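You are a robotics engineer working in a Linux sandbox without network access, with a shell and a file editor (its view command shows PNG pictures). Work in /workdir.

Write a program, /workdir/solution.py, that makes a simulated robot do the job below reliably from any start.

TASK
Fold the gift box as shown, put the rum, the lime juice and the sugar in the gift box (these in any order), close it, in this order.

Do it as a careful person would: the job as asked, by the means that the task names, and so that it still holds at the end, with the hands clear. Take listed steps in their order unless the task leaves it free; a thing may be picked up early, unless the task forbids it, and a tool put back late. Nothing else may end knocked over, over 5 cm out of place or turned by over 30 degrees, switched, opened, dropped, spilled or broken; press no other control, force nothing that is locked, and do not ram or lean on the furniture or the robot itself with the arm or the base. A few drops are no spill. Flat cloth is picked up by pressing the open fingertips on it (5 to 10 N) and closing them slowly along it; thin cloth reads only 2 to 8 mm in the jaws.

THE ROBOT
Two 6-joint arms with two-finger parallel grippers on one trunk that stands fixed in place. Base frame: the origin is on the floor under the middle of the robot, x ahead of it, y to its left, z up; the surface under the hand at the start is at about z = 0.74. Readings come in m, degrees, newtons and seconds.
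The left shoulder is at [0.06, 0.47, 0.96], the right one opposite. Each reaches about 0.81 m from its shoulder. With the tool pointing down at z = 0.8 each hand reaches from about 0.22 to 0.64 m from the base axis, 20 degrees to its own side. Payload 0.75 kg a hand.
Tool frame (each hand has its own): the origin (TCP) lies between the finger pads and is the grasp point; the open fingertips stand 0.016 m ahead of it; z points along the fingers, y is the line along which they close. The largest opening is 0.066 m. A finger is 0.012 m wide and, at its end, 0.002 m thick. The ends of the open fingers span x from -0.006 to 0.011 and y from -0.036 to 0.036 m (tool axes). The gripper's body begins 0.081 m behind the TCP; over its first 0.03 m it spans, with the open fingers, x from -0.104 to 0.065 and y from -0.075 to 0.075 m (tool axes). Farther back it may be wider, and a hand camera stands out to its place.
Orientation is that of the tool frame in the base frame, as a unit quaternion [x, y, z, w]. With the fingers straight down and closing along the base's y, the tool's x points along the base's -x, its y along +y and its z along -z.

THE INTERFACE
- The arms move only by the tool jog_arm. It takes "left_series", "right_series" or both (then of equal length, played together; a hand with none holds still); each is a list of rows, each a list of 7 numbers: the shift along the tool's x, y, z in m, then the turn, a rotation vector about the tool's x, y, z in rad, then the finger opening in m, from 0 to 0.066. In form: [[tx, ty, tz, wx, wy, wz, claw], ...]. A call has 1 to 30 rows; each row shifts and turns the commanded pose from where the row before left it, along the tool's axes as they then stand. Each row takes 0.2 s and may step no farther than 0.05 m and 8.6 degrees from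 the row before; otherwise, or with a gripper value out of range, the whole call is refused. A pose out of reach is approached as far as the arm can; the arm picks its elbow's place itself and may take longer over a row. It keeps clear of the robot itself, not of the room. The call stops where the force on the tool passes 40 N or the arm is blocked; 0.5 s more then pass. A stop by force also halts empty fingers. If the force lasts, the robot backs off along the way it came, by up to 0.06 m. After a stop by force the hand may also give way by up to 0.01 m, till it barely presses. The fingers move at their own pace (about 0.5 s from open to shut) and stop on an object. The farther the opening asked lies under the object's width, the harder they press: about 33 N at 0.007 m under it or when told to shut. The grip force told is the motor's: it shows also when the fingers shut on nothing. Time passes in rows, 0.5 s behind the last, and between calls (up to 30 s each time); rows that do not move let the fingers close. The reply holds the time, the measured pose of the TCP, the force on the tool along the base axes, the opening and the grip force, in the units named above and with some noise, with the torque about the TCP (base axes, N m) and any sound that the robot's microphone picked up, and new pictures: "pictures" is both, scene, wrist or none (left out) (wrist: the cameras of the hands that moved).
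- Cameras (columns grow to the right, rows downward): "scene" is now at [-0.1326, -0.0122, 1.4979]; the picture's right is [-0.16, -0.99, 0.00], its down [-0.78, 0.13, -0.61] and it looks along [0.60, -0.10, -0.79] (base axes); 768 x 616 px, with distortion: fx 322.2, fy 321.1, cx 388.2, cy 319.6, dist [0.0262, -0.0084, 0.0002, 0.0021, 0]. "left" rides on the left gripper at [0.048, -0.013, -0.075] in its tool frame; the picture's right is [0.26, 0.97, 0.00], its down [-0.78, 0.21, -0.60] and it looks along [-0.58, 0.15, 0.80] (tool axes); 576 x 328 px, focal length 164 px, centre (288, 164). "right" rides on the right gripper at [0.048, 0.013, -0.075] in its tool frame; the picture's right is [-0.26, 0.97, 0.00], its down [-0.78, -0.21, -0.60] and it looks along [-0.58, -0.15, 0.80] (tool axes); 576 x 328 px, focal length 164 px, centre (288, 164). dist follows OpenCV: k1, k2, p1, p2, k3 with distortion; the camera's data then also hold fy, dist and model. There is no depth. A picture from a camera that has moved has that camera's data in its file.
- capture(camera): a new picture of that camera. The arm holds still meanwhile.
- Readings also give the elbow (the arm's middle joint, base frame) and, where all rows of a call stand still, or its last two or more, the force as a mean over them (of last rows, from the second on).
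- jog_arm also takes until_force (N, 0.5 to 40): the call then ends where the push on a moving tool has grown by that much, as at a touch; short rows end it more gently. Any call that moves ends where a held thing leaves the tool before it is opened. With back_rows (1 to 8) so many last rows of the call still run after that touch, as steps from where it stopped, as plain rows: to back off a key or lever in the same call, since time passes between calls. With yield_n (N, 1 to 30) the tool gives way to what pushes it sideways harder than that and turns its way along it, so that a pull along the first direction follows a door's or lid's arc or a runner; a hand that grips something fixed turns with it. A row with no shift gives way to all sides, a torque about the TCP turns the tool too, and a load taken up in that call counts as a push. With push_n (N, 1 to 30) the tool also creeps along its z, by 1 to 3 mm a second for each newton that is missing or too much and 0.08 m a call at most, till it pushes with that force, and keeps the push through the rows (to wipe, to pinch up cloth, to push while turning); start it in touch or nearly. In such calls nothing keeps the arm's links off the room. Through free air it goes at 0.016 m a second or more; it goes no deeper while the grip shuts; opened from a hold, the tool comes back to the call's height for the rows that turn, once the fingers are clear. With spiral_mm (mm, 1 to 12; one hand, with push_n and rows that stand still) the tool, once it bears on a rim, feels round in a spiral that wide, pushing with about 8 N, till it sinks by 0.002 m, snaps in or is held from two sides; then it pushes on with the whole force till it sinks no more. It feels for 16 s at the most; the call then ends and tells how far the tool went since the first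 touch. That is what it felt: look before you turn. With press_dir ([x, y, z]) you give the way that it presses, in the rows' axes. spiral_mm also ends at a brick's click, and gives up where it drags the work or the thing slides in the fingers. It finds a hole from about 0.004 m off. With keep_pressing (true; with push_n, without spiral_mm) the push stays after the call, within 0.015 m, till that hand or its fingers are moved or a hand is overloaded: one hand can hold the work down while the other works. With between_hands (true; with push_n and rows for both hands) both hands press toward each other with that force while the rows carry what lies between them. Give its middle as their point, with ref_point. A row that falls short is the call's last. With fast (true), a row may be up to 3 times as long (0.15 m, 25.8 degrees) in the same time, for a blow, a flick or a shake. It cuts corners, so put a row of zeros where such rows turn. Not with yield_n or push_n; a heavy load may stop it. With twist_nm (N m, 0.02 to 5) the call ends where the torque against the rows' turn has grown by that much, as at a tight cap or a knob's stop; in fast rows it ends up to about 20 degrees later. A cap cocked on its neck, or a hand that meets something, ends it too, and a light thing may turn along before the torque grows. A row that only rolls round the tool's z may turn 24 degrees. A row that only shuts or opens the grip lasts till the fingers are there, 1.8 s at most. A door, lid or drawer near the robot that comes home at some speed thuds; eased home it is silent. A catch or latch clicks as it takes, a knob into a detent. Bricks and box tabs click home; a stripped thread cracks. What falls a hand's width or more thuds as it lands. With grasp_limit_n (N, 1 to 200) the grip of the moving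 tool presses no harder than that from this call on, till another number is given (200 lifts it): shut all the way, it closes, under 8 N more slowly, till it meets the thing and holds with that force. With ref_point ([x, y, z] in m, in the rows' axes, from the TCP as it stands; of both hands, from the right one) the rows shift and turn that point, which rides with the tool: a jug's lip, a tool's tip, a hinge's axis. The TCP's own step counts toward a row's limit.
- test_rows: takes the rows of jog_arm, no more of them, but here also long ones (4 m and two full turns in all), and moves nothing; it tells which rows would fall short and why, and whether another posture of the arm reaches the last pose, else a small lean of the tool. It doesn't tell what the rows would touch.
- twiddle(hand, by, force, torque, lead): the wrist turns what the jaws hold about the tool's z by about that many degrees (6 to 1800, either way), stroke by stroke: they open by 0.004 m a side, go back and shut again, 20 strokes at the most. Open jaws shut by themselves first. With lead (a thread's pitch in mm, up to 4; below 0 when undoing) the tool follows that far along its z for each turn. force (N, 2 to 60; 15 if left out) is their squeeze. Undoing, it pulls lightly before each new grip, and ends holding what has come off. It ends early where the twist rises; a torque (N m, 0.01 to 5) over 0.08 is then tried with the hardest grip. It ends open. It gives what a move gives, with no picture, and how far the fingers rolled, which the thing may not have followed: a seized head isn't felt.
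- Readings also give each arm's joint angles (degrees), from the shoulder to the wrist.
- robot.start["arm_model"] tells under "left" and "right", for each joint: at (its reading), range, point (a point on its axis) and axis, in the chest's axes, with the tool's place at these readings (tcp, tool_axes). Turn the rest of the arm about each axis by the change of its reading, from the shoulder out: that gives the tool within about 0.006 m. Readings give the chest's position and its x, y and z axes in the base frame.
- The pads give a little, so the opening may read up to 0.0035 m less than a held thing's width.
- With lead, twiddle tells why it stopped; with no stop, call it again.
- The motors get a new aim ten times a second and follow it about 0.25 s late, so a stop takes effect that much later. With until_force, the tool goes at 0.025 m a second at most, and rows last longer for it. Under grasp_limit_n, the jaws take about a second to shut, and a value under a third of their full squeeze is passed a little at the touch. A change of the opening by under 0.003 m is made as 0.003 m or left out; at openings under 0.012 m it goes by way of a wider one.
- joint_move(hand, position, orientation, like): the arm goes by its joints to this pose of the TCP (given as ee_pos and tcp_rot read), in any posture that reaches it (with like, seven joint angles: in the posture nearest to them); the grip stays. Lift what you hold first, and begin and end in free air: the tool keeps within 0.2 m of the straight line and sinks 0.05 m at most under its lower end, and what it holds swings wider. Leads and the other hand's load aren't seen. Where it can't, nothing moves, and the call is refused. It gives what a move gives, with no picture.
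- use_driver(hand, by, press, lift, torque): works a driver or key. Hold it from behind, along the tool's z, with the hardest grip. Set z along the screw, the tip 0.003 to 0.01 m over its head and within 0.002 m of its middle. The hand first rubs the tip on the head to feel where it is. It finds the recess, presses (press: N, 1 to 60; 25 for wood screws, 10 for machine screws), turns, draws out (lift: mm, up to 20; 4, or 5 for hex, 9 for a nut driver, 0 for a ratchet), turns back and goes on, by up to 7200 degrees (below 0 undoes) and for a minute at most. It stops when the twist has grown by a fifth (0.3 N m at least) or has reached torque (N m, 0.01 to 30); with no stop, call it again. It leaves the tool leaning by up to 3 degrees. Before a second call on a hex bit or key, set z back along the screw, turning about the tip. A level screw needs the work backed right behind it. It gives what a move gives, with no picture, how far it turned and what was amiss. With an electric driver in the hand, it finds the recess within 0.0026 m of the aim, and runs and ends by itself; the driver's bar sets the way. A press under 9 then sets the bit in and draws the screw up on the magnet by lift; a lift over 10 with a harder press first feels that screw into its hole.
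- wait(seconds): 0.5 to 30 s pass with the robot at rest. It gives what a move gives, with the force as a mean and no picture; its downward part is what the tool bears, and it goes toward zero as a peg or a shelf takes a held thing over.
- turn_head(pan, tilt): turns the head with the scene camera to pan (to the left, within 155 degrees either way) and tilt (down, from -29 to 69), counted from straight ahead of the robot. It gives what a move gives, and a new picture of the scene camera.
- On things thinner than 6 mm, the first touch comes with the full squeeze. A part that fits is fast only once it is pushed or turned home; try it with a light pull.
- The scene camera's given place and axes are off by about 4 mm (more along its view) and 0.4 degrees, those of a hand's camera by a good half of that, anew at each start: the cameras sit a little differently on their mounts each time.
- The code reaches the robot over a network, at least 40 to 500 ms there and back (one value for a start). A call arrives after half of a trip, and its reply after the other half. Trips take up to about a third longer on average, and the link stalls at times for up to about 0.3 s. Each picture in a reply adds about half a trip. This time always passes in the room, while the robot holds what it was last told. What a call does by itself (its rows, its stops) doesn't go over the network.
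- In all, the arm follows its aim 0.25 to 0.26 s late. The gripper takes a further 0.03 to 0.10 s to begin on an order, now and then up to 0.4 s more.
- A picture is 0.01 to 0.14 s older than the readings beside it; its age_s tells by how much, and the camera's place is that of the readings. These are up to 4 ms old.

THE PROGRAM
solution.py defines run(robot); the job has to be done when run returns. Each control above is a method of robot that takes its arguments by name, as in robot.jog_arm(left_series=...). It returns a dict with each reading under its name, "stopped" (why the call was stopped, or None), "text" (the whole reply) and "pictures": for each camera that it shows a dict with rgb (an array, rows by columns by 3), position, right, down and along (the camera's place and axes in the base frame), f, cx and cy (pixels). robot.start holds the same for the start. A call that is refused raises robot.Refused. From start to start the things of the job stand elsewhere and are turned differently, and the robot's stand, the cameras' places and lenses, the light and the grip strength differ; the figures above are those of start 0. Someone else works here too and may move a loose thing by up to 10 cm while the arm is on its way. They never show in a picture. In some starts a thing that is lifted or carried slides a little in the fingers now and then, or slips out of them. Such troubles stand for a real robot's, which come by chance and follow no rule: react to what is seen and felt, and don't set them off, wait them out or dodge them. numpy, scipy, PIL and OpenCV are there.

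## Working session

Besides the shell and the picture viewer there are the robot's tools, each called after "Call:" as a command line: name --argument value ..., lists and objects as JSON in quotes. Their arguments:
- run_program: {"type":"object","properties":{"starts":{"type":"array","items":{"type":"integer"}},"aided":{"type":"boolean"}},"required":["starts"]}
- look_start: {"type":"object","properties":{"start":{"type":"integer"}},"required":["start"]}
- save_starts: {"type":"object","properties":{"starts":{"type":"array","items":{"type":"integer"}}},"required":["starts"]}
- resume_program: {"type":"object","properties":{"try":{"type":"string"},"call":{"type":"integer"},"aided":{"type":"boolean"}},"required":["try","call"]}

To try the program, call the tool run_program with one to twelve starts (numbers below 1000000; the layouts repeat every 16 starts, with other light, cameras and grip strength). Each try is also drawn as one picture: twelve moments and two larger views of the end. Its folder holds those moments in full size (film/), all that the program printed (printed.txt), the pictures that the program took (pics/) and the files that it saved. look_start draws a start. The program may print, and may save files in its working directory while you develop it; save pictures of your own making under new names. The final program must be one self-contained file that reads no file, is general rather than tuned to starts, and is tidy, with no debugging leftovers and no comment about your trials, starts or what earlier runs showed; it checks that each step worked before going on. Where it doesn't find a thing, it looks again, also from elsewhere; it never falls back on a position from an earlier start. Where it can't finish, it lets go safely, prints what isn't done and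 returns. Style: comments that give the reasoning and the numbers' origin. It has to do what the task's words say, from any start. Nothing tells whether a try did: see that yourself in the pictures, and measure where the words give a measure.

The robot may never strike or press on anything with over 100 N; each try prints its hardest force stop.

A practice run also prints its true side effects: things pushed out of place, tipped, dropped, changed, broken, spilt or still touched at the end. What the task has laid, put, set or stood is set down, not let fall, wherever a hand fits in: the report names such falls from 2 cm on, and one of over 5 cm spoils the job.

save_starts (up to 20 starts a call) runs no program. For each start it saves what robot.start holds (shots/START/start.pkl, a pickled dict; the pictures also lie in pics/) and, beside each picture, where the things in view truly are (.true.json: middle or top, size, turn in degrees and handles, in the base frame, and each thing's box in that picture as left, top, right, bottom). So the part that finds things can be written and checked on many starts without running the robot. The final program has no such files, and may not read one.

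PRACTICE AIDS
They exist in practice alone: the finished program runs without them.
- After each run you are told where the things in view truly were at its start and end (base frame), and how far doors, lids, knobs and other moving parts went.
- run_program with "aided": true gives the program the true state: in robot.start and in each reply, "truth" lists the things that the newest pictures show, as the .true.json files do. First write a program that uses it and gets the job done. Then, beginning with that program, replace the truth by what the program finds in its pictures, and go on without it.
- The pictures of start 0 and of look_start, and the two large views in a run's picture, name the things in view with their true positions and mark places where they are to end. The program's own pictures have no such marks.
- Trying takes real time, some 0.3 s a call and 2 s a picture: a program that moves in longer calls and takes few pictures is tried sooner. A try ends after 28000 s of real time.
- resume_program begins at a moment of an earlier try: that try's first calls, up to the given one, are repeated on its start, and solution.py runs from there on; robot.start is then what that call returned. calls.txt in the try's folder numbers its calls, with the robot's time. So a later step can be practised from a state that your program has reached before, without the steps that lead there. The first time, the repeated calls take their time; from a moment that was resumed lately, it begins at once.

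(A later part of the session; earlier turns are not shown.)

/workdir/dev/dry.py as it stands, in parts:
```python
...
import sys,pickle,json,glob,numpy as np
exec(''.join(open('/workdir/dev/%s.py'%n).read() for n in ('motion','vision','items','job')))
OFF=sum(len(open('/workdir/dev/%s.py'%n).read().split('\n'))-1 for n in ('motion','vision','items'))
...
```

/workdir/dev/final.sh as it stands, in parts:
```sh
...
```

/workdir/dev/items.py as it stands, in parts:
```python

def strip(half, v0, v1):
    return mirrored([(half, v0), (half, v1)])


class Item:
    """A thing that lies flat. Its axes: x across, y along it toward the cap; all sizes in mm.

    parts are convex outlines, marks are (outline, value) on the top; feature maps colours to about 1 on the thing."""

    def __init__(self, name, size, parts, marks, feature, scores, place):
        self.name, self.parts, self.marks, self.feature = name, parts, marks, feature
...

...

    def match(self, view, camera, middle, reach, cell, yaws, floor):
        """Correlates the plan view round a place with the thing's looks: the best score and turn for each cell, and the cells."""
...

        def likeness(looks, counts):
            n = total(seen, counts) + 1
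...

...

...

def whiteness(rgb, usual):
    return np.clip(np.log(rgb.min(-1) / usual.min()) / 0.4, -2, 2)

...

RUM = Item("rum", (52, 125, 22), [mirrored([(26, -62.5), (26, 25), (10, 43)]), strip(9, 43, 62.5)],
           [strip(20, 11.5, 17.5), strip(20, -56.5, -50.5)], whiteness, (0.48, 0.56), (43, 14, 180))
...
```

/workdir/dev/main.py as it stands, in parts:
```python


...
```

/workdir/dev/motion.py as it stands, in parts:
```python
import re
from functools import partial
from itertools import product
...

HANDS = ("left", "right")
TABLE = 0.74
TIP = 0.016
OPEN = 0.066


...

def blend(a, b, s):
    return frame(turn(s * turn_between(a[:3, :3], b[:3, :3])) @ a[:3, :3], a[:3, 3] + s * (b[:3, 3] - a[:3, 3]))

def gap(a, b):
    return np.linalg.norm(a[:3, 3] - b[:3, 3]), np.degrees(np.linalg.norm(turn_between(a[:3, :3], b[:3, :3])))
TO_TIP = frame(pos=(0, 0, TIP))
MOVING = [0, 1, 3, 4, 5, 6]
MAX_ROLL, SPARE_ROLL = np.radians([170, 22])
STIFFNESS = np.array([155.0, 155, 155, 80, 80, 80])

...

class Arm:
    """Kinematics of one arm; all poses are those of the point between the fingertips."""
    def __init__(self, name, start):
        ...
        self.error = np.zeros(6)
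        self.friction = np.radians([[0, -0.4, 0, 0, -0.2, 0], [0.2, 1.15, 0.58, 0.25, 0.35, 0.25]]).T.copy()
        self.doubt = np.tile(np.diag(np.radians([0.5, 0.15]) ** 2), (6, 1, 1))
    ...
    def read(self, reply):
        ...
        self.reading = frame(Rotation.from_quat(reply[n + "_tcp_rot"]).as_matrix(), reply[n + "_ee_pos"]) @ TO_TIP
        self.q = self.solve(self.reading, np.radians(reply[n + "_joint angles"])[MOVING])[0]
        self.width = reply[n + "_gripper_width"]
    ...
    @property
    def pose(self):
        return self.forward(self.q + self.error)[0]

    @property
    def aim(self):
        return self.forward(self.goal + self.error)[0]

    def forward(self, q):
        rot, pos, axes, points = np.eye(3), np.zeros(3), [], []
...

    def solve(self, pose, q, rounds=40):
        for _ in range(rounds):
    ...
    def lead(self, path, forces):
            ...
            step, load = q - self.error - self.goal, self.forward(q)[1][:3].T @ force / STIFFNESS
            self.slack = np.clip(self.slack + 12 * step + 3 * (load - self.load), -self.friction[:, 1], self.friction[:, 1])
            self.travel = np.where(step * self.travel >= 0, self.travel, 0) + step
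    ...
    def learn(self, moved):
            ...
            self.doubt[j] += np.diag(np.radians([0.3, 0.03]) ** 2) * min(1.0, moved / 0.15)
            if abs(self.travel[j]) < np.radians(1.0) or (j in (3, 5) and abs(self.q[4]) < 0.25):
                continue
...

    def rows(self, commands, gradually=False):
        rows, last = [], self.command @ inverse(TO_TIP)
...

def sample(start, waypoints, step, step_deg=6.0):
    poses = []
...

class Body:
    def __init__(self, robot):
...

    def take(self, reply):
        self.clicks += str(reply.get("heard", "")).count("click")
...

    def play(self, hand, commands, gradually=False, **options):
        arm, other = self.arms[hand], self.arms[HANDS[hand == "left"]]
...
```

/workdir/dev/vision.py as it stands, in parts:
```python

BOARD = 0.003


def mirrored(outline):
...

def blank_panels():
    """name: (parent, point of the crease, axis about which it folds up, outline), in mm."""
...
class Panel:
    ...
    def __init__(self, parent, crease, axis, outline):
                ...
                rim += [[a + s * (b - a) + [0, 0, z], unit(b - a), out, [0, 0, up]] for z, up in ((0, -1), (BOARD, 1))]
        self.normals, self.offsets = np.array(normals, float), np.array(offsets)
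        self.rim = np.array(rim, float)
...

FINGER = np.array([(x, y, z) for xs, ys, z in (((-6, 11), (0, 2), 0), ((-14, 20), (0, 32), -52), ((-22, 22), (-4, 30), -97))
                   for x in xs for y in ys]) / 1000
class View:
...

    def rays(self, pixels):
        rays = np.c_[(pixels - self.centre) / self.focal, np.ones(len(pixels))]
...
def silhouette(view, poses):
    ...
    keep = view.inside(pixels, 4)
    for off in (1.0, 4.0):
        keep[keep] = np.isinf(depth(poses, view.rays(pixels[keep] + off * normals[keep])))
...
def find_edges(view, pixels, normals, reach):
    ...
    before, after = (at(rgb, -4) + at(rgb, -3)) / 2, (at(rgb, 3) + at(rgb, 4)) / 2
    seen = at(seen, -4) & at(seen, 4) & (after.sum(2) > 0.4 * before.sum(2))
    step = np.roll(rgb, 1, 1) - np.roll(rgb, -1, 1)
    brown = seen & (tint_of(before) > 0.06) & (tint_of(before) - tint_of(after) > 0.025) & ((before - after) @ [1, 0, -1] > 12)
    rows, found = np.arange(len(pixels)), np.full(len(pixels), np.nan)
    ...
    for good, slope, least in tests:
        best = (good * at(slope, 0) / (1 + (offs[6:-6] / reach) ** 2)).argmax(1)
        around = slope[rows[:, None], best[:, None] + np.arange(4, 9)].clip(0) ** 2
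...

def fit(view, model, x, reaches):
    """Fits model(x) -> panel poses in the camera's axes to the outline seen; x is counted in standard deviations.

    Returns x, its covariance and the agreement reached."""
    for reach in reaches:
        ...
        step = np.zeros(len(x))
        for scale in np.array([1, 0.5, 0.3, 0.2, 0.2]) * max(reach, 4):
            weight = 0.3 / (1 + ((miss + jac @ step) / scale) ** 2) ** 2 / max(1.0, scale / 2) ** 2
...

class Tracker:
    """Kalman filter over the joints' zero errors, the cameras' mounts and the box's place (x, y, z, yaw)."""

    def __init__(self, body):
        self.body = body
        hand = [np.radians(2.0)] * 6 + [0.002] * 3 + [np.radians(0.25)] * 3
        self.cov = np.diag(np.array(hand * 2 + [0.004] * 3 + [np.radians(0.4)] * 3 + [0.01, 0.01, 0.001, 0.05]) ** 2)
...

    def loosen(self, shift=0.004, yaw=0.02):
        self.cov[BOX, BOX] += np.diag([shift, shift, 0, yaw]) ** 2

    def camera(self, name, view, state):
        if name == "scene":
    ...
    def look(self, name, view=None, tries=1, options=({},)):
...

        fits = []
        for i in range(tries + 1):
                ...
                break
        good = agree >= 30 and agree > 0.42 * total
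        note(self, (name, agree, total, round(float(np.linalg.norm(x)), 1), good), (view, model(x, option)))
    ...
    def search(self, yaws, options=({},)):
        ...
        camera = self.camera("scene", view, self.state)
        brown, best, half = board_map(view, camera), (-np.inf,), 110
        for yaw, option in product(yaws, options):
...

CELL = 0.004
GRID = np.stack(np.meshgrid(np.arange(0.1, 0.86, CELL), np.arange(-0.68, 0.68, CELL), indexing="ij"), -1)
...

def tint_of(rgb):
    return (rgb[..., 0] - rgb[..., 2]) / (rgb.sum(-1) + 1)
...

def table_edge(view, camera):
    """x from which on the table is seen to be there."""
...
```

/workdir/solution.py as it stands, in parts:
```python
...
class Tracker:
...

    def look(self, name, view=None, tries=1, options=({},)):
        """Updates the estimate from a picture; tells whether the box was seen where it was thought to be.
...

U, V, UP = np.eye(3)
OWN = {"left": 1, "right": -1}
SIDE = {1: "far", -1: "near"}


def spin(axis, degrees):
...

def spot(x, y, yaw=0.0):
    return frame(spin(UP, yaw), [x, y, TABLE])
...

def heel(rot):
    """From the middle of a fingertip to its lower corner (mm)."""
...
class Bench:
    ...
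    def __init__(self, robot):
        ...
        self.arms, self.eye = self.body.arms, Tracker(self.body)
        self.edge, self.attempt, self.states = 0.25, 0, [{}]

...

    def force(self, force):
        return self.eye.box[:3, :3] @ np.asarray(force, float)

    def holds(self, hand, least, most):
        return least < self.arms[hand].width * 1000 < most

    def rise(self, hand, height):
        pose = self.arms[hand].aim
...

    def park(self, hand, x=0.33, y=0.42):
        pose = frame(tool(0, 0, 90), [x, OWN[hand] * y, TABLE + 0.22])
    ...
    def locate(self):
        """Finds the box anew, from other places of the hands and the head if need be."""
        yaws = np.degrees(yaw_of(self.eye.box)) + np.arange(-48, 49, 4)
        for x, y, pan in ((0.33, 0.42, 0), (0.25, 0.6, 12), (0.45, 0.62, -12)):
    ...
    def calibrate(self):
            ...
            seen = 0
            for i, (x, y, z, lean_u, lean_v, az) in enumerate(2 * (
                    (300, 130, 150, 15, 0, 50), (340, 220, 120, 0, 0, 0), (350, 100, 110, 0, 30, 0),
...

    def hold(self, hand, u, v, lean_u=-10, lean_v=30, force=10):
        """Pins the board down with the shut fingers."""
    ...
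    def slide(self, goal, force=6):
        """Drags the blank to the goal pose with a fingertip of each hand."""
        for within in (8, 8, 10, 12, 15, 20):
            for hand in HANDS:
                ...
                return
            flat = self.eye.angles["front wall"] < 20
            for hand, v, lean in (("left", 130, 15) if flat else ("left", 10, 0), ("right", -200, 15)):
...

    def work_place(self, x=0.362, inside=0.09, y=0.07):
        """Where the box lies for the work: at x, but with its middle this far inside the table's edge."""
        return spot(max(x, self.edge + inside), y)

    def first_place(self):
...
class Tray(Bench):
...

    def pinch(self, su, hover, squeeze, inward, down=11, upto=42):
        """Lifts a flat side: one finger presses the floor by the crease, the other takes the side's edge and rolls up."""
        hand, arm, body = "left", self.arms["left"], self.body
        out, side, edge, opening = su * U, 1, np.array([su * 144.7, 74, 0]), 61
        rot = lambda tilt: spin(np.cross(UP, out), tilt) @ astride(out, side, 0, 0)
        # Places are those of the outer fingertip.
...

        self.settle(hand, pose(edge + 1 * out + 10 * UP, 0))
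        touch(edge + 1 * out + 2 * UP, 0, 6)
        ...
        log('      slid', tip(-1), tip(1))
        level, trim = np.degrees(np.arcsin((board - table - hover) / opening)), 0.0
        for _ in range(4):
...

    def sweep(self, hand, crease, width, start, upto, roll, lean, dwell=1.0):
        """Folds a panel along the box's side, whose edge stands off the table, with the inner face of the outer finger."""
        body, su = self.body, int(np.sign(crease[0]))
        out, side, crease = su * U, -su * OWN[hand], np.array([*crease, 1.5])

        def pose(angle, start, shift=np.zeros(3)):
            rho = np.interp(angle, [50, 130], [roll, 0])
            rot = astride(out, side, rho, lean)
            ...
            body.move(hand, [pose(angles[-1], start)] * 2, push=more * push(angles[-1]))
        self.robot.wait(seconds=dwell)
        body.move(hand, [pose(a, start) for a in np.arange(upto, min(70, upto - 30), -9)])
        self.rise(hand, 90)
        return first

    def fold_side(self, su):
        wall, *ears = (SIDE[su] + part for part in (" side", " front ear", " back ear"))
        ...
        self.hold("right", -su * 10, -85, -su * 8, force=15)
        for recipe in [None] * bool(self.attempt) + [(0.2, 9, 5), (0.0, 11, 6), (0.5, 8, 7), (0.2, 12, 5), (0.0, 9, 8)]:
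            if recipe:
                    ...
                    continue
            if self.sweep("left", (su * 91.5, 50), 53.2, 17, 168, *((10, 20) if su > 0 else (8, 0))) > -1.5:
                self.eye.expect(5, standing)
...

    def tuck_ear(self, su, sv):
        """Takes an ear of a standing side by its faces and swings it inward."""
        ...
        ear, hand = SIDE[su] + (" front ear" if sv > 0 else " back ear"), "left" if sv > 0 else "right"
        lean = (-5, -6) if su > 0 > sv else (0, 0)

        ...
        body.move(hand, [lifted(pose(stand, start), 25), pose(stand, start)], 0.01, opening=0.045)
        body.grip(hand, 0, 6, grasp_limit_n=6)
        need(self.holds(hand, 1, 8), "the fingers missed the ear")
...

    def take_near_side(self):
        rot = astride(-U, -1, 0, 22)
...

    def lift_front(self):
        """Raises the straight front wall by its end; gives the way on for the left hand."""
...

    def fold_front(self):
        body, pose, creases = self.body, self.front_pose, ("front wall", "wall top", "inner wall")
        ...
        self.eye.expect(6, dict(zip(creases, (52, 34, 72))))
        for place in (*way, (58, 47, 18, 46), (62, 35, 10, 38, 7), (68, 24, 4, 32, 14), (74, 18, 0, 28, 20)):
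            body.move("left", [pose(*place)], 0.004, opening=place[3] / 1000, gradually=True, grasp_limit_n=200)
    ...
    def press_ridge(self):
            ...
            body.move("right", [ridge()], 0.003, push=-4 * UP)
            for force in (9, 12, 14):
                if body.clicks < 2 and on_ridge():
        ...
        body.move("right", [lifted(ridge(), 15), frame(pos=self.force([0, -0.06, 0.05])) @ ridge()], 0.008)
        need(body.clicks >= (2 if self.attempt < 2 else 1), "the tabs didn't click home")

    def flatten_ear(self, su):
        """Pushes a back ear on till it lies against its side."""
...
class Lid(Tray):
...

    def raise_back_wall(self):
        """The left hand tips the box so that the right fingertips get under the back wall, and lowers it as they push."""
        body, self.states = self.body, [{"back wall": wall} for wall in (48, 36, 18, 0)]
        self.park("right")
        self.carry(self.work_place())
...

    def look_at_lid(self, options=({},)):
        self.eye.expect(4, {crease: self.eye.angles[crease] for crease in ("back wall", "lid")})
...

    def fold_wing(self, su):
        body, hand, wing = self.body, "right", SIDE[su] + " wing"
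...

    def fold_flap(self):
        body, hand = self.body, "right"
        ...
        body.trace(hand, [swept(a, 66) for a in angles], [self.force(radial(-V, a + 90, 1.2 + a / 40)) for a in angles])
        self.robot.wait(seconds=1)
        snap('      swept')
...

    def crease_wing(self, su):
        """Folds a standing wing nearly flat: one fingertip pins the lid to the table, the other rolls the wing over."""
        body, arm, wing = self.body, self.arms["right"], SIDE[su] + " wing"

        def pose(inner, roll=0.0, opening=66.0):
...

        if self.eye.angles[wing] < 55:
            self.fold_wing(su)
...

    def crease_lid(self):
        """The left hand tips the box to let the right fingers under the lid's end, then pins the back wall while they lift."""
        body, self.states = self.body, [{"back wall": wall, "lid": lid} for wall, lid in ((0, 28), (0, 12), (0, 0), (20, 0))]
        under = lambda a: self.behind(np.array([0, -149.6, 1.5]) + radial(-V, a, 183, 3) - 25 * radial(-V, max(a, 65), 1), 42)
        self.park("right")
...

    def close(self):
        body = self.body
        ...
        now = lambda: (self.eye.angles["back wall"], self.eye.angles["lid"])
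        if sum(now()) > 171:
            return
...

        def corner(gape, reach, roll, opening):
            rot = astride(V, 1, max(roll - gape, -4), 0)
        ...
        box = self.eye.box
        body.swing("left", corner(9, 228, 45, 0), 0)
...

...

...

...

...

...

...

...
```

View /tmp/a.png

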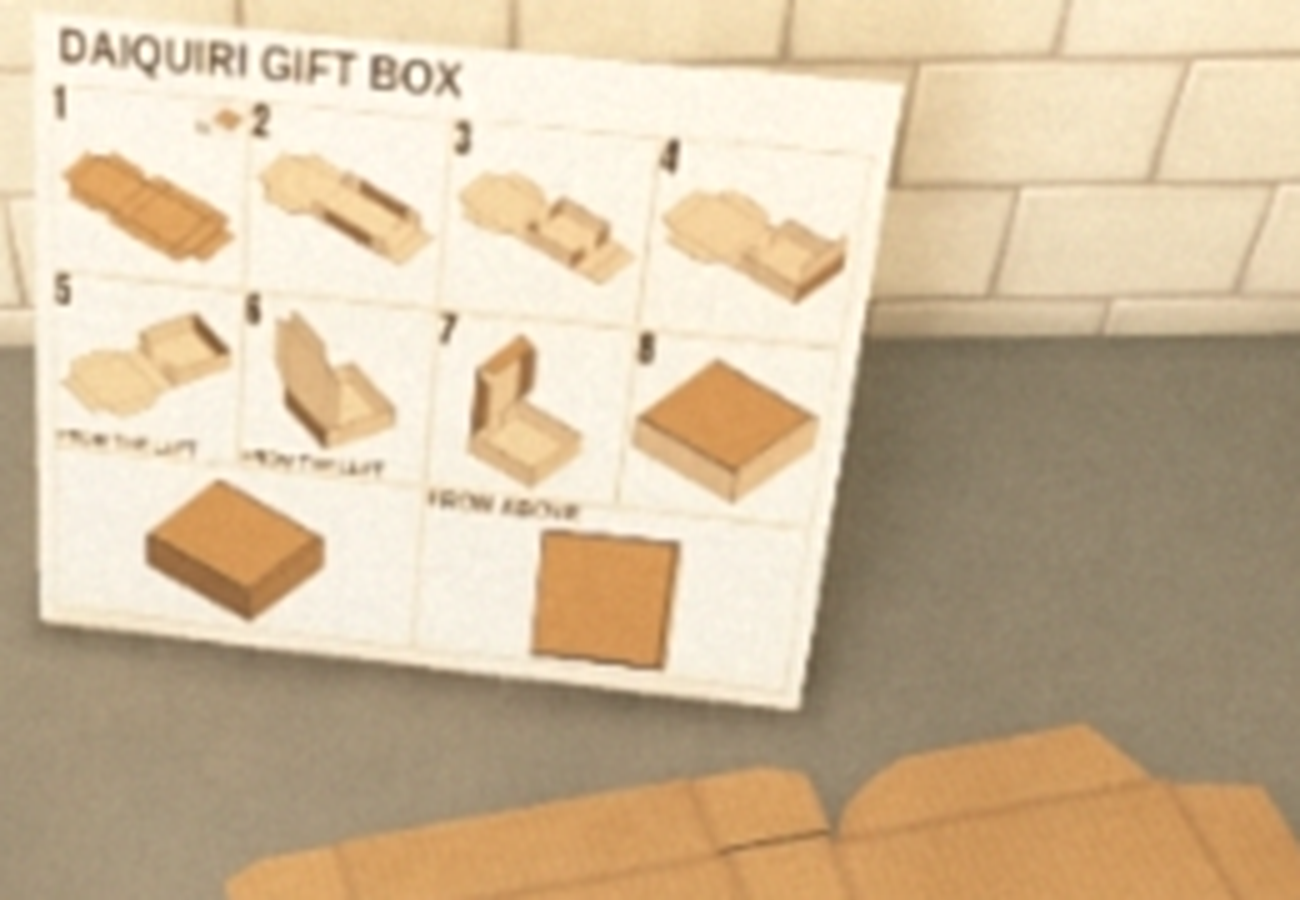

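```bash
cd /workdir; mkdir -p dev/v107 && cp dev/motion.py dev/vision.py dev/items.py dev/job.py dev/main.py dev/v107/; sh dev/final.sh >/dev/null 2>&1; cp solution.py dev/v107/built.py
cat > /tmp/c1.py <<'E'
import sys
def sub(f,a,b,n=1):
    s=open(f).read()
    assert s.count(a)==n,(f,a,s.count(a))
    open(f,'w').write(s.replace(a,b))
M,Vi,I,J=('/workdir/dev/%s.py'%n for n in ('motion','vision','items','job'))
def before(f,a,text,n=1):
    """comment lines above the line that starts with a (indent taken from the file)"""
    lines=open(f).read().split('\n'); hits=[i for i,l in enumerate(lines) if l.lstrip().startswith(a)]
    assert len(hits)==n,(f,a,len(hits))
    i=hits[0]; pad=lines[i][:len(lines[i])-len(lines[i].lstrip())]
    lines[i:i]=[pad+'# '+t for t in text.split('\n')]; open(f,'w').write('\n'.join(lines))
def doc(f,a,text):
    """docstring under the def or class line that starts with a; replaces one that is there"""
    lines=open(f).read().split('\n'); hits=[i for i,l in enumerate(lines) if l.lstrip().startswith(a)]
    assert len(hits)==1,(f,a,len(hits))
    i=hits[0]; pad=lines[i][:len(lines[i])-len(lines[i].lstrip())]+'    '; j=i+1
    if lines[j].lstrip().startswith('"""'):
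        while not (lines[j].rstrip().endswith('"""') and len(lines[j].strip())>3): j+=1
        j+=1
    new=[(pad+t if t else '') for t in ('"""'+text+'"""').split('\n')]
    if a.startswith('class') and lines[j].strip(): new.append('')
    lines[i+1:j]=new; open(f,'w').write('\n'.join(lines))
E
cat > /tmp/c2.py <<'E'
exec(open('/tmp/c1.py').read())
sub(M,'import re\n','''"""Folds the gift box from its flat blank, puts the rum, the lime juice and the sugar in, and closes it.

The folds go as the card on the table shows them: the sides, their ears, the front wall (rolled over the front ears till
its two tabs click into the floor), the back wall, and then the lid's wings and flap. This board springs back by about
65 degrees, so a crease is bent that much past the angle at which it has to stay.

The file has four parts: moving the arms, tracking the box, finding the things, and the steps of the job.
Poses are 4 x 4 matrices in m, in the base frame. Places on the box or on a thing are in mm, angles of creases and leans
of the hand in degrees, forces in N. The box's axes start under the middle of its floor: v points to the front wall
(the robot's left, during the folding), u across it (away from the robot), and z up.
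"""
import re
''')
sub(M,'''HANDS = ("left", "right")
TABLE = 0.74
TIP = 0.016
OPEN = 0.066
''','''# ---------------------------------------------------------------------------------------------------- Moving the arms

HANDS = ("left", "right")
# From the robot's description: the table's height, how far the fingertips stand ahead of the TCP, the widest opening.
TABLE = 0.74
TIP = 0.016
OPEN = 0.066
''')
doc(M,'def blend(','The pose that lies the share s of the way from a to b.')
doc(M,'def gap(','Distance (m) and angle (degrees) between two poses.')
before(M,'MOVING = ','Of the seven joints that are read, the third never turns.')
before(M,'MAX_ROLL, SPARE_ROLL',"The wrist's roll is kept short of its stop; a path may ask for a little more, and the roll then just stays behind.")
before(M,'STIFFNESS = ','How soft the joints are (N m per rad): the push of the tool against how far its command lies beyond it.')
doc(M,'class Arm:','''Model of one soft arm; all poses are those of the point between the fingertips.

q are the joint angles as read, and q + error the true ones (the cameras tell the error). goal is where the
joints are meant to be; the command lies beyond it by what friction, weight and the wanted push take away.''')
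before(M,'self.friction = np.radians',"Each joint's sag and friction (degrees of lag): usual values to begin with, which learn() refines, and their doubt.")
before(M,'self.q = self.solve(self.reading','The pose is read more finely than the joint angles, so these only serve as the first guess.')
sub(M,'''    def pose(self):
''','''    def pose(self):
        """Where the fingertips truly are."""
''')
sub(M,'''    def aim(self):
''','''    def aim(self):
        """Where they are meant to be."""
''')
doc(M,'def forward(','Pose, Jacobian and places of the joints for these joint angles.')
doc(M,'def solve(','Joint angles for a pose, by damped Newton steps from q, and the miss that remains.')
before(M,'self.slack = np.clip(self.slack','The lead that overcomes friction swings round within the first tenth of a degree after a joint turns back.')
before(M,'if abs(self.travel[j]) <','A joint that hardly moved tells nothing, nor do the two rolls while the wrist is nearly straight.')
doc(M,'def rows(',"Rows of jog_arm for these commands; gradually spreads the fingers' travel over all of them.")
doc(M,'def sample(','Poses along straight lines through the waypoints, no farther apart than these steps.')
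doc(M,'class Body:','Both arms, and the calls that move them.')
doc(M,'def take(',"Takes in a reply. Any stop resets the commands of both arms.")
doc(M,'def play(','Sends commands in calls of 30 rows, each row safely under the limits of 0.05 m and 8.6 degrees.')

# ---- vision
sub(Vi,'\nBOARD = 0.003\n','''

# --------------------------------------------------------------------------------------------------- Tracking the box

BOARD = 0.003  # the board's thickness
''')
doc(Vi,'def blank_panels(','''The flat blank as measured, in mm. name: (parent, point of the crease, axis about which it folds up, outline).''')
before(Vi,'self.normals, self.offsets = np.array','The planes that bound the panel, and every 5 mm along its edges: place, direction, and the normals of both faces.')
before(Vi,'FINGER = ',"Corners of a hull round one finger, from the fingertip's inner face (tool axes): what it hides from its own camera.")
doc(Vi,'def rays(',"Rays in the camera's axes through these pixels, with the lens's distortion undone.")
before(Vi,'for off in (1.0, 4.0):','Only edges with no other panel behind or before them show against the background.')
before(Vi,'seen = at(seen, -4)',"Where it is much darker outside than inside, the edge is an arm's, not the board's.")
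before(Vi,'brown = seen & (tint_of(before)','Brown board has far more red than blue, the grey table hardly more; the limits lie about midway, whatever the light.')
before(Vi,'best = (good * at(slope','The steepest step wins, nearer ones being preferred; the centroid of its slope places it within a pixel.')
doc(Vi,'def fit(','''Fits model(x) -> panel poses in the camera's axes to the outline seen; x is counted in standard deviations.

Each round seeks edges within its reach (pixels). Returns x, its covariance and the agreement reached.''')
before(Vi,'for scale in np.array([1, 0.5',"Ever tighter weights drop false edges; neighbouring points err alike, so each counts for only 0.3 of a measurement.")
doc(Vi,'class Tracker:',"""Kalman filter over the joints' zero errors, the cameras' mounts and the box's place (x, y, z, yaw).

The hands lie degrees off their readings, and a 3 mm board has to be met within a millimetre or two. So the blank,
whose shape is known, serves as a calibration target in every picture, and the creases' angles are fitted with it.""")
before(Vi,'hand = [np.radians(2.0)]',"The first doubts follow the robot's description: degrees in the joints, 4 mm and 0.4 degrees for the scene\ncamera, and a good half of that for a hand's.")
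doc(Vi,'def loosen(','Allows for the box having moved by about this much (m, rad).')
doc(Vi,'def camera(',"A camera's true pose for this state.")
before(Vi,'fits = []','First a close fit; only if under three quarters of the outline agree, wide ones from scattered guesses.')
before(Vi,'good = agree >= 30',"Fingers, shadows and glare can cost a right fit half of its outline; a wrong one keeps less.")
before(Vi,'brown, best, half = ',"The template reaches 110 cells (0.44 m) each way, more than the lid's end; it wants board inside and none round it.")
before(Vi,'CELL = 0.004',"Plan views cover all that the arms reach, in cells about one pixel of the scene camera wide. The table's own colour\nis taken from two patches at the sides, which are mostly bare.")
doc(Vi,'def tint_of(','How much redder than blue a colour is, whatever its brightness.')
doc(Vi,'def table_edge(',"x of the table's near edge: the last line, coming from the robot, that mostly lacks the table's colour.")

# ---- items
sub(I,'\n\ndef strip(','''

# ------------------------------------------------------------------------------------------------- Finding the things


def strip(''')
doc(I,'class Item:',"""A thing that lies flat. Its axes: x across, y along it toward the cap; all sizes in mm.

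parts are the convex outlines of its body, marks those of the printing on its top. feature maps colours to about 1
on the bare body and 0 on the table. scores are the least match that confirms the thing where it is expected, and
the one that finds it anywhere. place is where it goes in the box: u, v and its turn.""")
doc(I,'def match(',"Correlates the plan view round a place with the thing's looks: a score for each turn and cell, and the cells.")
doc(I,'def likeness(',"Normalised correlation over the cells in sight; the floors under both spreads keep grain from scoring.")
sub(I,'''def whiteness(''','''# Each colour is judged against the usual one round about, which takes out the light and the camera's colour cast.
def whiteness(''')
before(I,'RUM = Item(',"Sizes and printing as measured. The places keep about 15 mm from the sides and the front wall, where the lid's wings and\nflap come down, and leave room for a finger on both sides of each thing.")
before(I,'ITEMS = ',"The sugar goes to the back first, so that no hand has to reach over a bottle.")
E
python3 /tmp/c2.py
```

```text
(no output)
```

```bash
cd /workdir; cat > /tmp/c3.py <<'E'
exec(open('/tmp/c1.py').read())
sub(M,'swings round within the first tenth of a degree after','swings round within the first 0.2 degrees after')
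sub(Vi,'Brown board has far more red than blue, the grey table hardly more; the limits lie about midway, whatever the light.','Brown board has far more red than blue, the grey table hardly more; the limits are low, to allow for glare.')
sub(I,"The places keep about 15 mm from the sides and the front wall, where the lid's wings and\n# flap come down, and leave room","The places keep 10 mm and more from the sides and the front wall, where the lid's wings\n# and flap come down, and leave room")
sub(I,"# The sugar goes to the back first, so that no hand has to reach over a bottle.\n","")

sub(J,'''
U, V, UP = np.eye(3)
OWN = {"left": 1, "right": -1}
SIDE = {1: "far", -1: "near"}
''','''

# ------------------------------------------------------------------------------------------------------------ The job
# The places below come from the blank's measures in blank_panels: the sides' creases lie at u = +-91.5, those of the
# front and back walls at v = +-96.7, all walls are 53 high, and the lid is 183 long and reaches to u = +-87.2.
# Gripped, one board reads 2 to 4 mm and the double front wall 8 to 9.5 mm. A crease takes about 0.1 N m, that is 2 to 5 N
# at a fingertip, while the loose box slides under 2 to 3 N: so one hand holds it whenever the other folds.

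U, V, UP = np.eye(3)
OWN = {"left": 1, "right": -1}  # the sign of y on each hand's own side
SIDE = {1: "far", -1: "near"}  # su, the sign of u, tells the two sides apart; sv tells front from back
''')
doc(J,'def spot(','A pose on the table.')
doc(J,'def heel(','From the middle of a fingertip to its lower corner (mm); the tip spans -6 to 11 mm along the tool\'s x.')
before(J,'self.edge, self.attempt, self.states =',"states are the ways in which the creases may stand if the step at hand is broken off.")
doc(J,'def force(',"A force or a shift in the box's axes, in those of the base.")
doc(J,'def holds(','Whether the fingers have stopped between these openings (mm).')
doc(J,'def rise(','Lifts the hand straight up, till it is at least this high over the table.')
doc(J,'def park(',"Takes the hand aside, where it hides nothing of the box from the scene camera.")
doc(J,'def look(','Measures the box anew with this camera, or failing that with the scene camera.')
sub(J,'np.arange(-48, 49, 4)','np.arange(-60, 61, 4)')
before(J,'for i, (x, y, z, lean_u, lean_v, az) in enumerate',"Places (mm), leans and turns that set every joint differently; they are gone through again if need be.")
doc(J,'def hold(',"Pins the board down with the shut fingers; the wrist leans away from the other hand.")
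before(J,'for within in (8, 8, 10',"The fingertips slip a little, so the drag is repeated, and each time a larger miss (mm) will do.")
before(J,'flat = self.eye.angles["front wall"]',"One finger on the front wall (or the floor, once that wall is up) and one on the lid, both near x = 0.38,\nwhere the arms reach best.")
doc(J,'def work_place(',"""Where the box lies for the work: at x, but with its middle this far inside the table's edge.

There both hands reach all of the blank, and it stays clear of the card that stands behind it.""")

doc(J,'def pinch(',"""Lifts a flat side: one finger presses the floor by the crease, the other takes the side's edge and rolls up.

No finger gets under board that lies flat, but the jaws just span the side's 53 mm. The outer fingertip hovers
this far (mm) over the table while the jaws squeeze and the hand pushes inward (N). Tells whether the grip held.""")
before(J,'self.settle(hand, pose(edge + 1 * out',"The cameras can't give heights to a tenth of a millimetre, so the board and the table are felt in turn.")
before(J,'level, trim = np.degrees',"The roll at which the inner fingertip bears on the board and the outer one meets its 3 mm edge.")
sub(J,'''    def sweep(self, hand, crease, width, start, upto, roll, lean, dwell=1.0):
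        """Folds a panel along the box's side, whose edge stands off the table, with the inner face of the outer finger."""
        body, su = self.body, int(np.sign(crease[0]))
        out, side, crease = su * U, -su * OWN[hand], np.array([*crease, 1.5])

        def pose(angle, start, shift=np.zeros(3)):
''','''    def sweep(self, su, start=17, upto=168):
        """Folds a side over, from the angle that the pinch leaves, with the inner face of the outer finger.

        From 168 degrees the side springs back to upright. Tells whether it was under the finger."""
        hand, body = "left", self.body
        out, side, crease, width = su * U, -su, np.array([su * 91.5, 50, 1.5]), 53.2
        roll, lean = (10, 20) if su > 0 else (8, 0)

        def pose(angle, start, shift=np.zeros(3)):
''')
sub(J,'self.robot.wait(seconds=dwell)','self.robot.wait(seconds=1)')
sub(J,'''np.arange(upto, min(70, upto - 30), -9)])
        self.rise(hand, 90)
        return first
''','''np.arange(upto, 70, -9)])
        self.rise(hand, 90)
        # With nothing to push against, the finger would have sunk below its path.
        return first > -1.5
''')
sub(J,'''if self.sweep("left", (su * 91.5, 50), 53.2, 17, 168, *((10, 20) if su > 0 else (8, 0))) > -1.5:''','if self.sweep(su):')
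doc(J,'def fold_side(',"The right hand pins the floor while the left lifts a side and folds it over.")
before(J,'for recipe in [None] *',"Too light a pinch slips off the edge and too hard a one jams, and the grip's strength isn't known: so hover,\nsqueeze and push vary. After a failure the side may be lifted already, and the sweep comes first.")
doc(J,'def tuck_ear(',"Takes an ear of a standing side by its faces, 36 mm from its crease, and swings it inward to 145 degrees.")
before(J,'lean = (-5, -6) if su > 0',"Upright, the right wrist would be at the end of its reach at the far ear.")
before(J,'body.grip(hand, 0, 6, grasp_limit_n=6)',"A light grip lets the ear slide in the pads where the hand's arc isn't quite its own.")
doc(J,'def take_near_side(',"The right hand grips the near side and sets it upright; gives the pose of that grip.")
doc(J,'def lift_front(',"Raises the straight front wall by its end, 111 mm from the crease; gives the way on for the left hand.")
doc(J,'def fold_front(',"""Raises the front wall and rolls its inner half over the ears, till both tabs click into the floor.

The outer finger keeps the wall upright while the inner one leads the inner wall down and back.""")
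before(J,'for place in (*way, (58, 47',"Stations of front_pose along the arc of the inner wall's end.")
before(J,'for force in (9, 12, 14)',"The force read holds up to 15 N of friction besides, so more would come near the stop at 40 N.")
before(J,'need(body.clicks >= (2',"Two tabs may snap in with one sound, so in the end one click has to do.")
doc(J,'def flatten_ear(',"Pushes a back ear on till it lies against its side, so that it no longer springs out against the back wall.")

doc(J,'def raise_back_wall(',"""The left hand tips the box so that the right fingertips get under the back wall, and lowers it as they push.

The ears stop the wall at 92 degrees. Held there, the crease takes a set, and the wall comes to rest at 35 to 50.""")
doc(J,'def look_at_lid(',"The right camera measures the box and the slope of the lid, which any touch changes.")
doc(J,'def fold_wing(',"Takes a wing from behind by its faces and turns it up to 140 degrees, from where it springs back to 74.")
doc(J,'def fold_flap(',"Takes the flap by its faces, lays the lid down while turning it up, and folds it on to 142 degrees.")
doc(J,'def crease_wing(',"""Folds a standing wing nearly flat: one fingertip pins the lid to the table, the other rolls the wing over.

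A wing goes into the box only if it stands at 88 degrees or more, and that takes a bend to 166.""")
before(J,'if self.eye.angles[wing] < 55','A wing that stands lower would come under the outer finger.')
doc(J,'def crease_lid(',"""The left hand tips the box to let the right fingers under the lid's end, then pins the back wall while they lift.

With this crease set, the open lid stands steeply, clear of the card behind, and later tips forward at a light push.""")
doc(J,'def close(',"""The right fingertips push the back wall upright and the lid forward; the left hand steers the flap in.

The wings pass the back ears only while the back wall stands at 84 degrees or more.""")
before(J,'if sum(now()) > 171','Back wall and lid make 180 degrees when the box is shut; 9 less are within what the camera can tell.')
doc(J,'def corner(',"Left hand at the lid: the inner fingertip lies this far from the lid's hinge, for a lid that gapes by this angle.")
before(J,'body.swing("left", corner(9, 228',"The left fingers first back the front wall, so that the push from behind doesn't shove the box away.")
before(J,'last = (52, 162, 38, 66)',"Stations: the left hand's corner(), its push back and down (N), the right hand's lid_push(), and the rows. The jaws\nspan the lid's front corner and squeeze the flap till it passes behind the front wall; then both hands press home.")

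doc(J,'def in_reach(',"Whether the arm takes these poses with its elbow and wrist well bent and some roll to spare.")
doc(J,'def pick(',"""Grips a thing; gives the fingers' pose in its axes.

Someone may have moved it by up to 10 cm, so the hand's camera finds it again from two heights.""")
before(J,'body.grip(hand, 0, 6, grasp_limit_n=22)',"22 N are many times the things' weight, and spare the sugar's carton.")
doc(J,'def set_down(',"Lowers the thing till it bears, and opens by just 7 mm, which keeps the fingers off walls and neighbours.")
before(J,'if ((corners[:, 0] < 0.575)',"The stretch of table that the blank (0.59 m long) and the hands at its ends take up at the work places.")
before(J,'for s in np.linspace(0, 1, 6):',"The blank's outline with 15 mm to spare, on its way there.")
doc(J,'def clear_table(',"Moves aside what would be in the way of the folding.")
doc(J,'def load(',"Puts a thing in its place in the box, from wherever it lies now, also from a wrong place inside.")
before(J,'if inside:\n'.strip(),"A thing may slip from the fingers, so it is carried 3 cm over the table and lifted only for the 53 mm wall.")
before(J,'need(np.abs(u).max() < 85',"The wings and the flap come down within 5 mm of the walls; the open back wall leans out and will push a thing in.")
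doc(J,'def steps(',"The job, in order. Creasing the wings and the lid lays the back wall flat, so it is raised once more.")
doc(J,'def retreat(',"After a failure: sets down what is carried, lets go, and takes the hands away.")
sub(J,'''                return True
            except (Stop, self.robot.Refused) as stop:
''','''                return True
            # A picture with nothing usable in it can also end in one of the numerical errors.
            except (Stop, self.robot.Refused, ValueError, IndexError, cv2.error) as stop:
''')
E
python3 /tmp/c3.py && sh dev/final.sh 2>&1 | tail -3
cat > /tmp/cmp.py <<'E'
import ast,difflib,sys
def norm(f):
    t=ast.parse(open(f).read())
    for n in ast.walk(t):
        if isinstance(n,(ast.FunctionDef,ast.ClassDef,ast.Module)) and n.body and isinstance(n.body[0],ast.Expr) and isinstance(getattr(n.body[0],'value',0),ast.Constant): n.body=n.body[1:]
    return ast.unparse(t).split('\n')
for l in difflib.unified_diff(norm(sys.argv[1]),norm(sys.argv[2]),n=0,lineterm=''): print(l[:200])
E
python3 /tmp/cmp.py dev/v107/built.py solution.py; awk 'length>130' solution.py | wc -l; awk 'length>140' solution.py | wc -l
```

```text
python3.13: No module named pyflakes
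 1841 12903 99226 solution.py
--- 
+++ 
@@ -740 +740 @@
-        yaws = np.degrees(yaw_of(self.eye.box)) + np.arange(-48, 49, 4)
+        yaws = np.degrees(yaw_of(self.eye.box)) + np.arange(-60, 61, 4)
@@ -859,3 +859,4 @@
-    def sweep(self, hand, crease, width, start, upto, roll, lean, dwell=1.0):
-        body, su = (self.body, int(np.sign(crease[0])))
-        out, side, crease = (su * U, -su * OWN[hand], np.array([*crease, 1.5]))
+    def sweep(self, su, start=17, upto=168):
+        hand, body = ('left', self.body)
+        out, side, crease, width = (su * U, -su, np.array([su * 91.5, 50, 1.5]), 53.2)
+        roll, lean = (10, 20) if su > 0 else (8, 0)
@@ -885,2 +886,2 @@
-        self.robot.wait(seconds=dwell)
-        body.move(hand, [pose(a, start) for a in np.arange(upto, min(70, upto - 30), -9)])
+        self.robot.wait(seconds=1)
+        body.move(hand, [pose(a, start) for a in np.arange(upto, 70, -9)])
@@ -888 +889 @@
-        return first
+        return first > -1.5
@@ -902 +903 @@
-            if self.sweep('left', (su * 91.5, 50), 53.2, 17, 168, *((10, 20) if su > 0 else (8, 0))) > -1.5:
+            if self.sweep(su):
@@ -1466 +1467 @@
-            except (Stop, self.robot.Refused) as stop:
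+            except (Stop, self.robot.Refused, ValueError, IndexError, cv2.error) as stop:
25
10
```

```bash
cd /workdir; awk 'length>125 {print FILENAME":"FNR": "length": "$0}' dev/motion.py dev/vision.py dev/items.py dev/job.py | grep -v -E ':\s+(log|snap|note)\(' | cut -c1-230
python3 - <<'E'
import ast,collections
t=ast.parse(open('solution.py').read())
loads=collections.Counter()
for n in ast.walk(t):
    if isinstance(n,ast.Name) and isinstance(n.ctx,ast.Load): loads[n.id]+=1
    if isinstance(n,ast.Attribute) and isinstance(n.ctx,ast.Load): loads[n.attr]+=1
for n in ast.walk(t):
    if isinstance(n,(ast.FunctionDef,ast.ClassDef)) and not loads[n.name]: print('unused def',n.name)
    if isinstance(n,ast.Attribute) and isinstance(n.ctx,ast.Store) and not loads[n.attr]: print('unused attr',n.attr)
    if isinstance(n,(ast.Import,ast.ImportFrom)):
        for a in n.names:
            if not loads[a.asname or a.name]: print('unused import',a.name)
    if isinstance(n,ast.FunctionDef):
        st={m.id for m in ast.walk(n) if isinstance(m,ast.Name) and isinstance(m.ctx,ast.Store)}|{a.arg for a in n.args.args}
        ld={m.id for m in ast.walk(n) if isinstance(m,ast.Name) and isinstance(m.ctx,ast.Load)}
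        if st-ld-{'_','self'}: print(n.name,st-ld-{'_','self'})
for n in t.body:
    if isinstance(n,ast.Assign):
        for m in ast.walk(n):
            if isinstance(m,ast.Name) and isinstance(m.ctx,ast.Store) and not loads[m.id]: print('unused global',m.id)
E
```

```text
dev/motion.py:204: 128:             rows.append([*map(float, step[:3, 3]), *map(float, Rotation.from_matrix(step[:3, :3]).as_rotvec()), float(opening)])
dev/vision.py:125: 129:         return ((pixels >= margin) & (pixels <= self.size - 1 - margin)).all(-1) & (self.clear[cells[..., 1], cells[..., 0]] > 0)
dev/vision.py:166: 127:     brown = seen & (tint_of(before) > 0.06) & (tint_of(before) - tint_of(after) > 0.025) & ((before - after) @ [1, 0, -1] > 12)
dev/items.py:35: 128:             return cv2.GaussianBlur(cv2.resize(image, (2 * half + 1,) * 2, interpolation=cv2.INTER_AREA), (0, 0), 0.0013 / cell)
dev/items.py:65: 129:             return (total(image, counts * looks) / n - mean * expected) / np.sqrt(spread) * np.minimum(1, 1.3 * n / counts.sum())
dev/items.py:92: 131:             found.append(self.refine(view, camera, frame(turn([0, 0, yaws[scores[(..., *cell)].argmax()]]), [*grid[cell], floor])))
dev/job.py:162: 140:                 self.body.swing(hand, frame(tool(lean_u, s * lean_v, 90 + s * (az - 90)), [x / 1000, s * y / 1000, TABLE + z / 1000]), OPEN)
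dev/job.py:219: 147:         self.body.move("left", [blend(self.eye.box, goal, s) @ grip for s in np.linspace(0, 1, 4 + int(gap(self.eye.box, goal)[1] / 3))[1:]], 0.01)
dev/job.py:270: 135:             body.move(hand, [pose(tip(1) * [1, 1, 0] + (table + hover) * UP, level + trim)] * 2, push=self.force(-down * UP - 2 * out))
dev/job.py:281: 144:             body.trace(hand, [pose(pivot + 2 * np.sin(np.radians(t)) * UP + radial(out, t - level, opening), level + trim - t) for t in angles],
dev/job.py:302: 141:             tip = radial(out, angle, width, 1.5) - np.interp(angle, [min(start, 65), 70], [depth, 11]) * radial(out, max(angle, 90 - rho), 1)
dev/job.py:311: 131:         body.move(hand, [pose(start, start, 10 * out + 25 * UP), pose(start, start, 10 * out), pose(start, start, 2 * out)], 0.006)
dev/job.py:423: 140:         tip = lambda a: np.array([0, 96.7, 1.5]) + radial(V, a, 111, 4) - np.interp(a, [10, 60, 90], [8, 13, 20]) * radial(V, max(a, 72), 1)
dev/job.py:457: 144:         self.states = [dict(zip(creases, angles)) for angles in ((5, 5, 0), (50, 0, 0), (50, 35, 3), (50, 55, 38), (52, 34, 72), (90, 76, 103))]
dev/job.py:481: 133:         self.eye.expect(0, dict(zip(creases, (90, 82, 99))) | {f"{s} {p}": 90 for s in SIDE.values() for p in ("side", "front ear")})
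dev/job.py:560: 140:             body.together(left=([self.tipped(tilt(a)) @ held for a in angles], [-f for f in push]), right=([pose(a) for a in angles], push))
dev/job.py:637: 134:         swept = lambda angle, opening: self.at(np.array([0, -332.6, 1.5]) + radial(-V, angle, 33, 1.5) + opening / 2 * rot[:, 1], rot)
dev/job.py:678: 138:         down = [over_lid(wall, 34, 70), over_lid(wall, 36, 32), *(over_lid(a, above=10) for a in np.linspace(wall, 0, 2 + int(wall / 8)))]
dev/job.py:698: 127:         With this crease set, the open lid stands steeply, clear of the card behind, and later tips forward at a light push."""
dev/job.py:700: 126:         under = lambda a: self.behind(np.array([0, -149.6, 1.5]) + radial(-V, a, 183, 3) - 25 * radial(-V, max(a, 65), 1), 42)
dev/job.py:726: 126:         tip = apply(folded(np.eye(4), {"back wall": wall, "lid": lid})["lid"], np.array([0, -149.6 - reach, -2 - off]) / 1000)
dev/job.py:731: 142:         return [self.on_lid(wall, lid) for wall, lid, _, _ in stations], [self.force(ahead * V - down * UP) for _, _, ahead, down in stations]
dev/job.py:749: 131:             """Left hand at the lid: the inner fingertip lies this far from the lid's hinge, for a lid that gapes by this angle."""
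dev/job.py:766: 150:         body.trace("right", *self.lid_push(np.vstack([np.linspace((wall, lid, 0, 0), (85, lid, 2, 0), 14), np.linspace((85, lid, 2, 0), pushed, 6)])))
dev/job.py:774: 141:         for grip, back, down, push, rows in (((24, 156, 38, 66), 0, 0.5, (86, 70, 2, 3), 14), ((21, 146, 42, 39), 3, 1, (86, 72, 2.5, 3), 6),
dev/job.py:775: 139:                                              ((9.5, 146, 42, 39), 3, 2, (87, 82, 3, 3), 10), ((8.5, 146, 20, 45), 0, 2, (87, 83, 3, 3), 6),
dev/job.py:776: 137:                                              ((6, 150, 6, 60), 0, 3, (88, 85, 3, 3), 4), ((-0.5, 153, 0, 60), 0, 6, (90, 91, 6, 8), 10)):
dev/job.py:778: 143:             body.together(left=([corner(*step) for step in np.linspace(last, grip, rows + 1)[1:]], [self.force(-back * V - down * UP)] * rows),
dev/job.py:811: 133:             score, pose = max((item.find(view, camera, (0.49, s * 0.33), (0.28, 0.33)) for s in (1, -1)), key=lambda found: found[0])
dev/job.py:820: 135:         return all(q is not None and q[2] > np.radians(22) and q[4] > np.radians(15) and abs(q[5]) < np.radians(160) for q in postures)
dev/job.py:911: 136:         goals = [g for g in goals if all(np.linalg.norm(g[:2, 3] - other) > 0.135 for other in others) and not self.in_the_way(item, g)]
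dev/job.py:913: 146:         grips = (self.grip_on(item, roll, lean, az) for roll in (0, 8, -8) for lean in (0, 12, -12, 24, -24, 36, -36, 45, -45) for az in (0, 180))
dev/job.py:961: 150:             ways = [(self.grip_on(item, 0, -8, az), flip) for az in ((0, 180) if item.marks else (0,)) for flip in ((0,) if item.marks else (0, 180))]
dev/job.py:980: 128:             self.body.move(hand, [beside(OWN[hand] * 170, 64), beside(held[0, 3] * 1000, 64), lifted(goal() @ grip, 64)], 0.012)
dev/job.py:999: 128:         return [("find the blank", self.locate), ("calibrate the hands", self.calibrate), ("clear the table", self.clear_table),
unused def run
```

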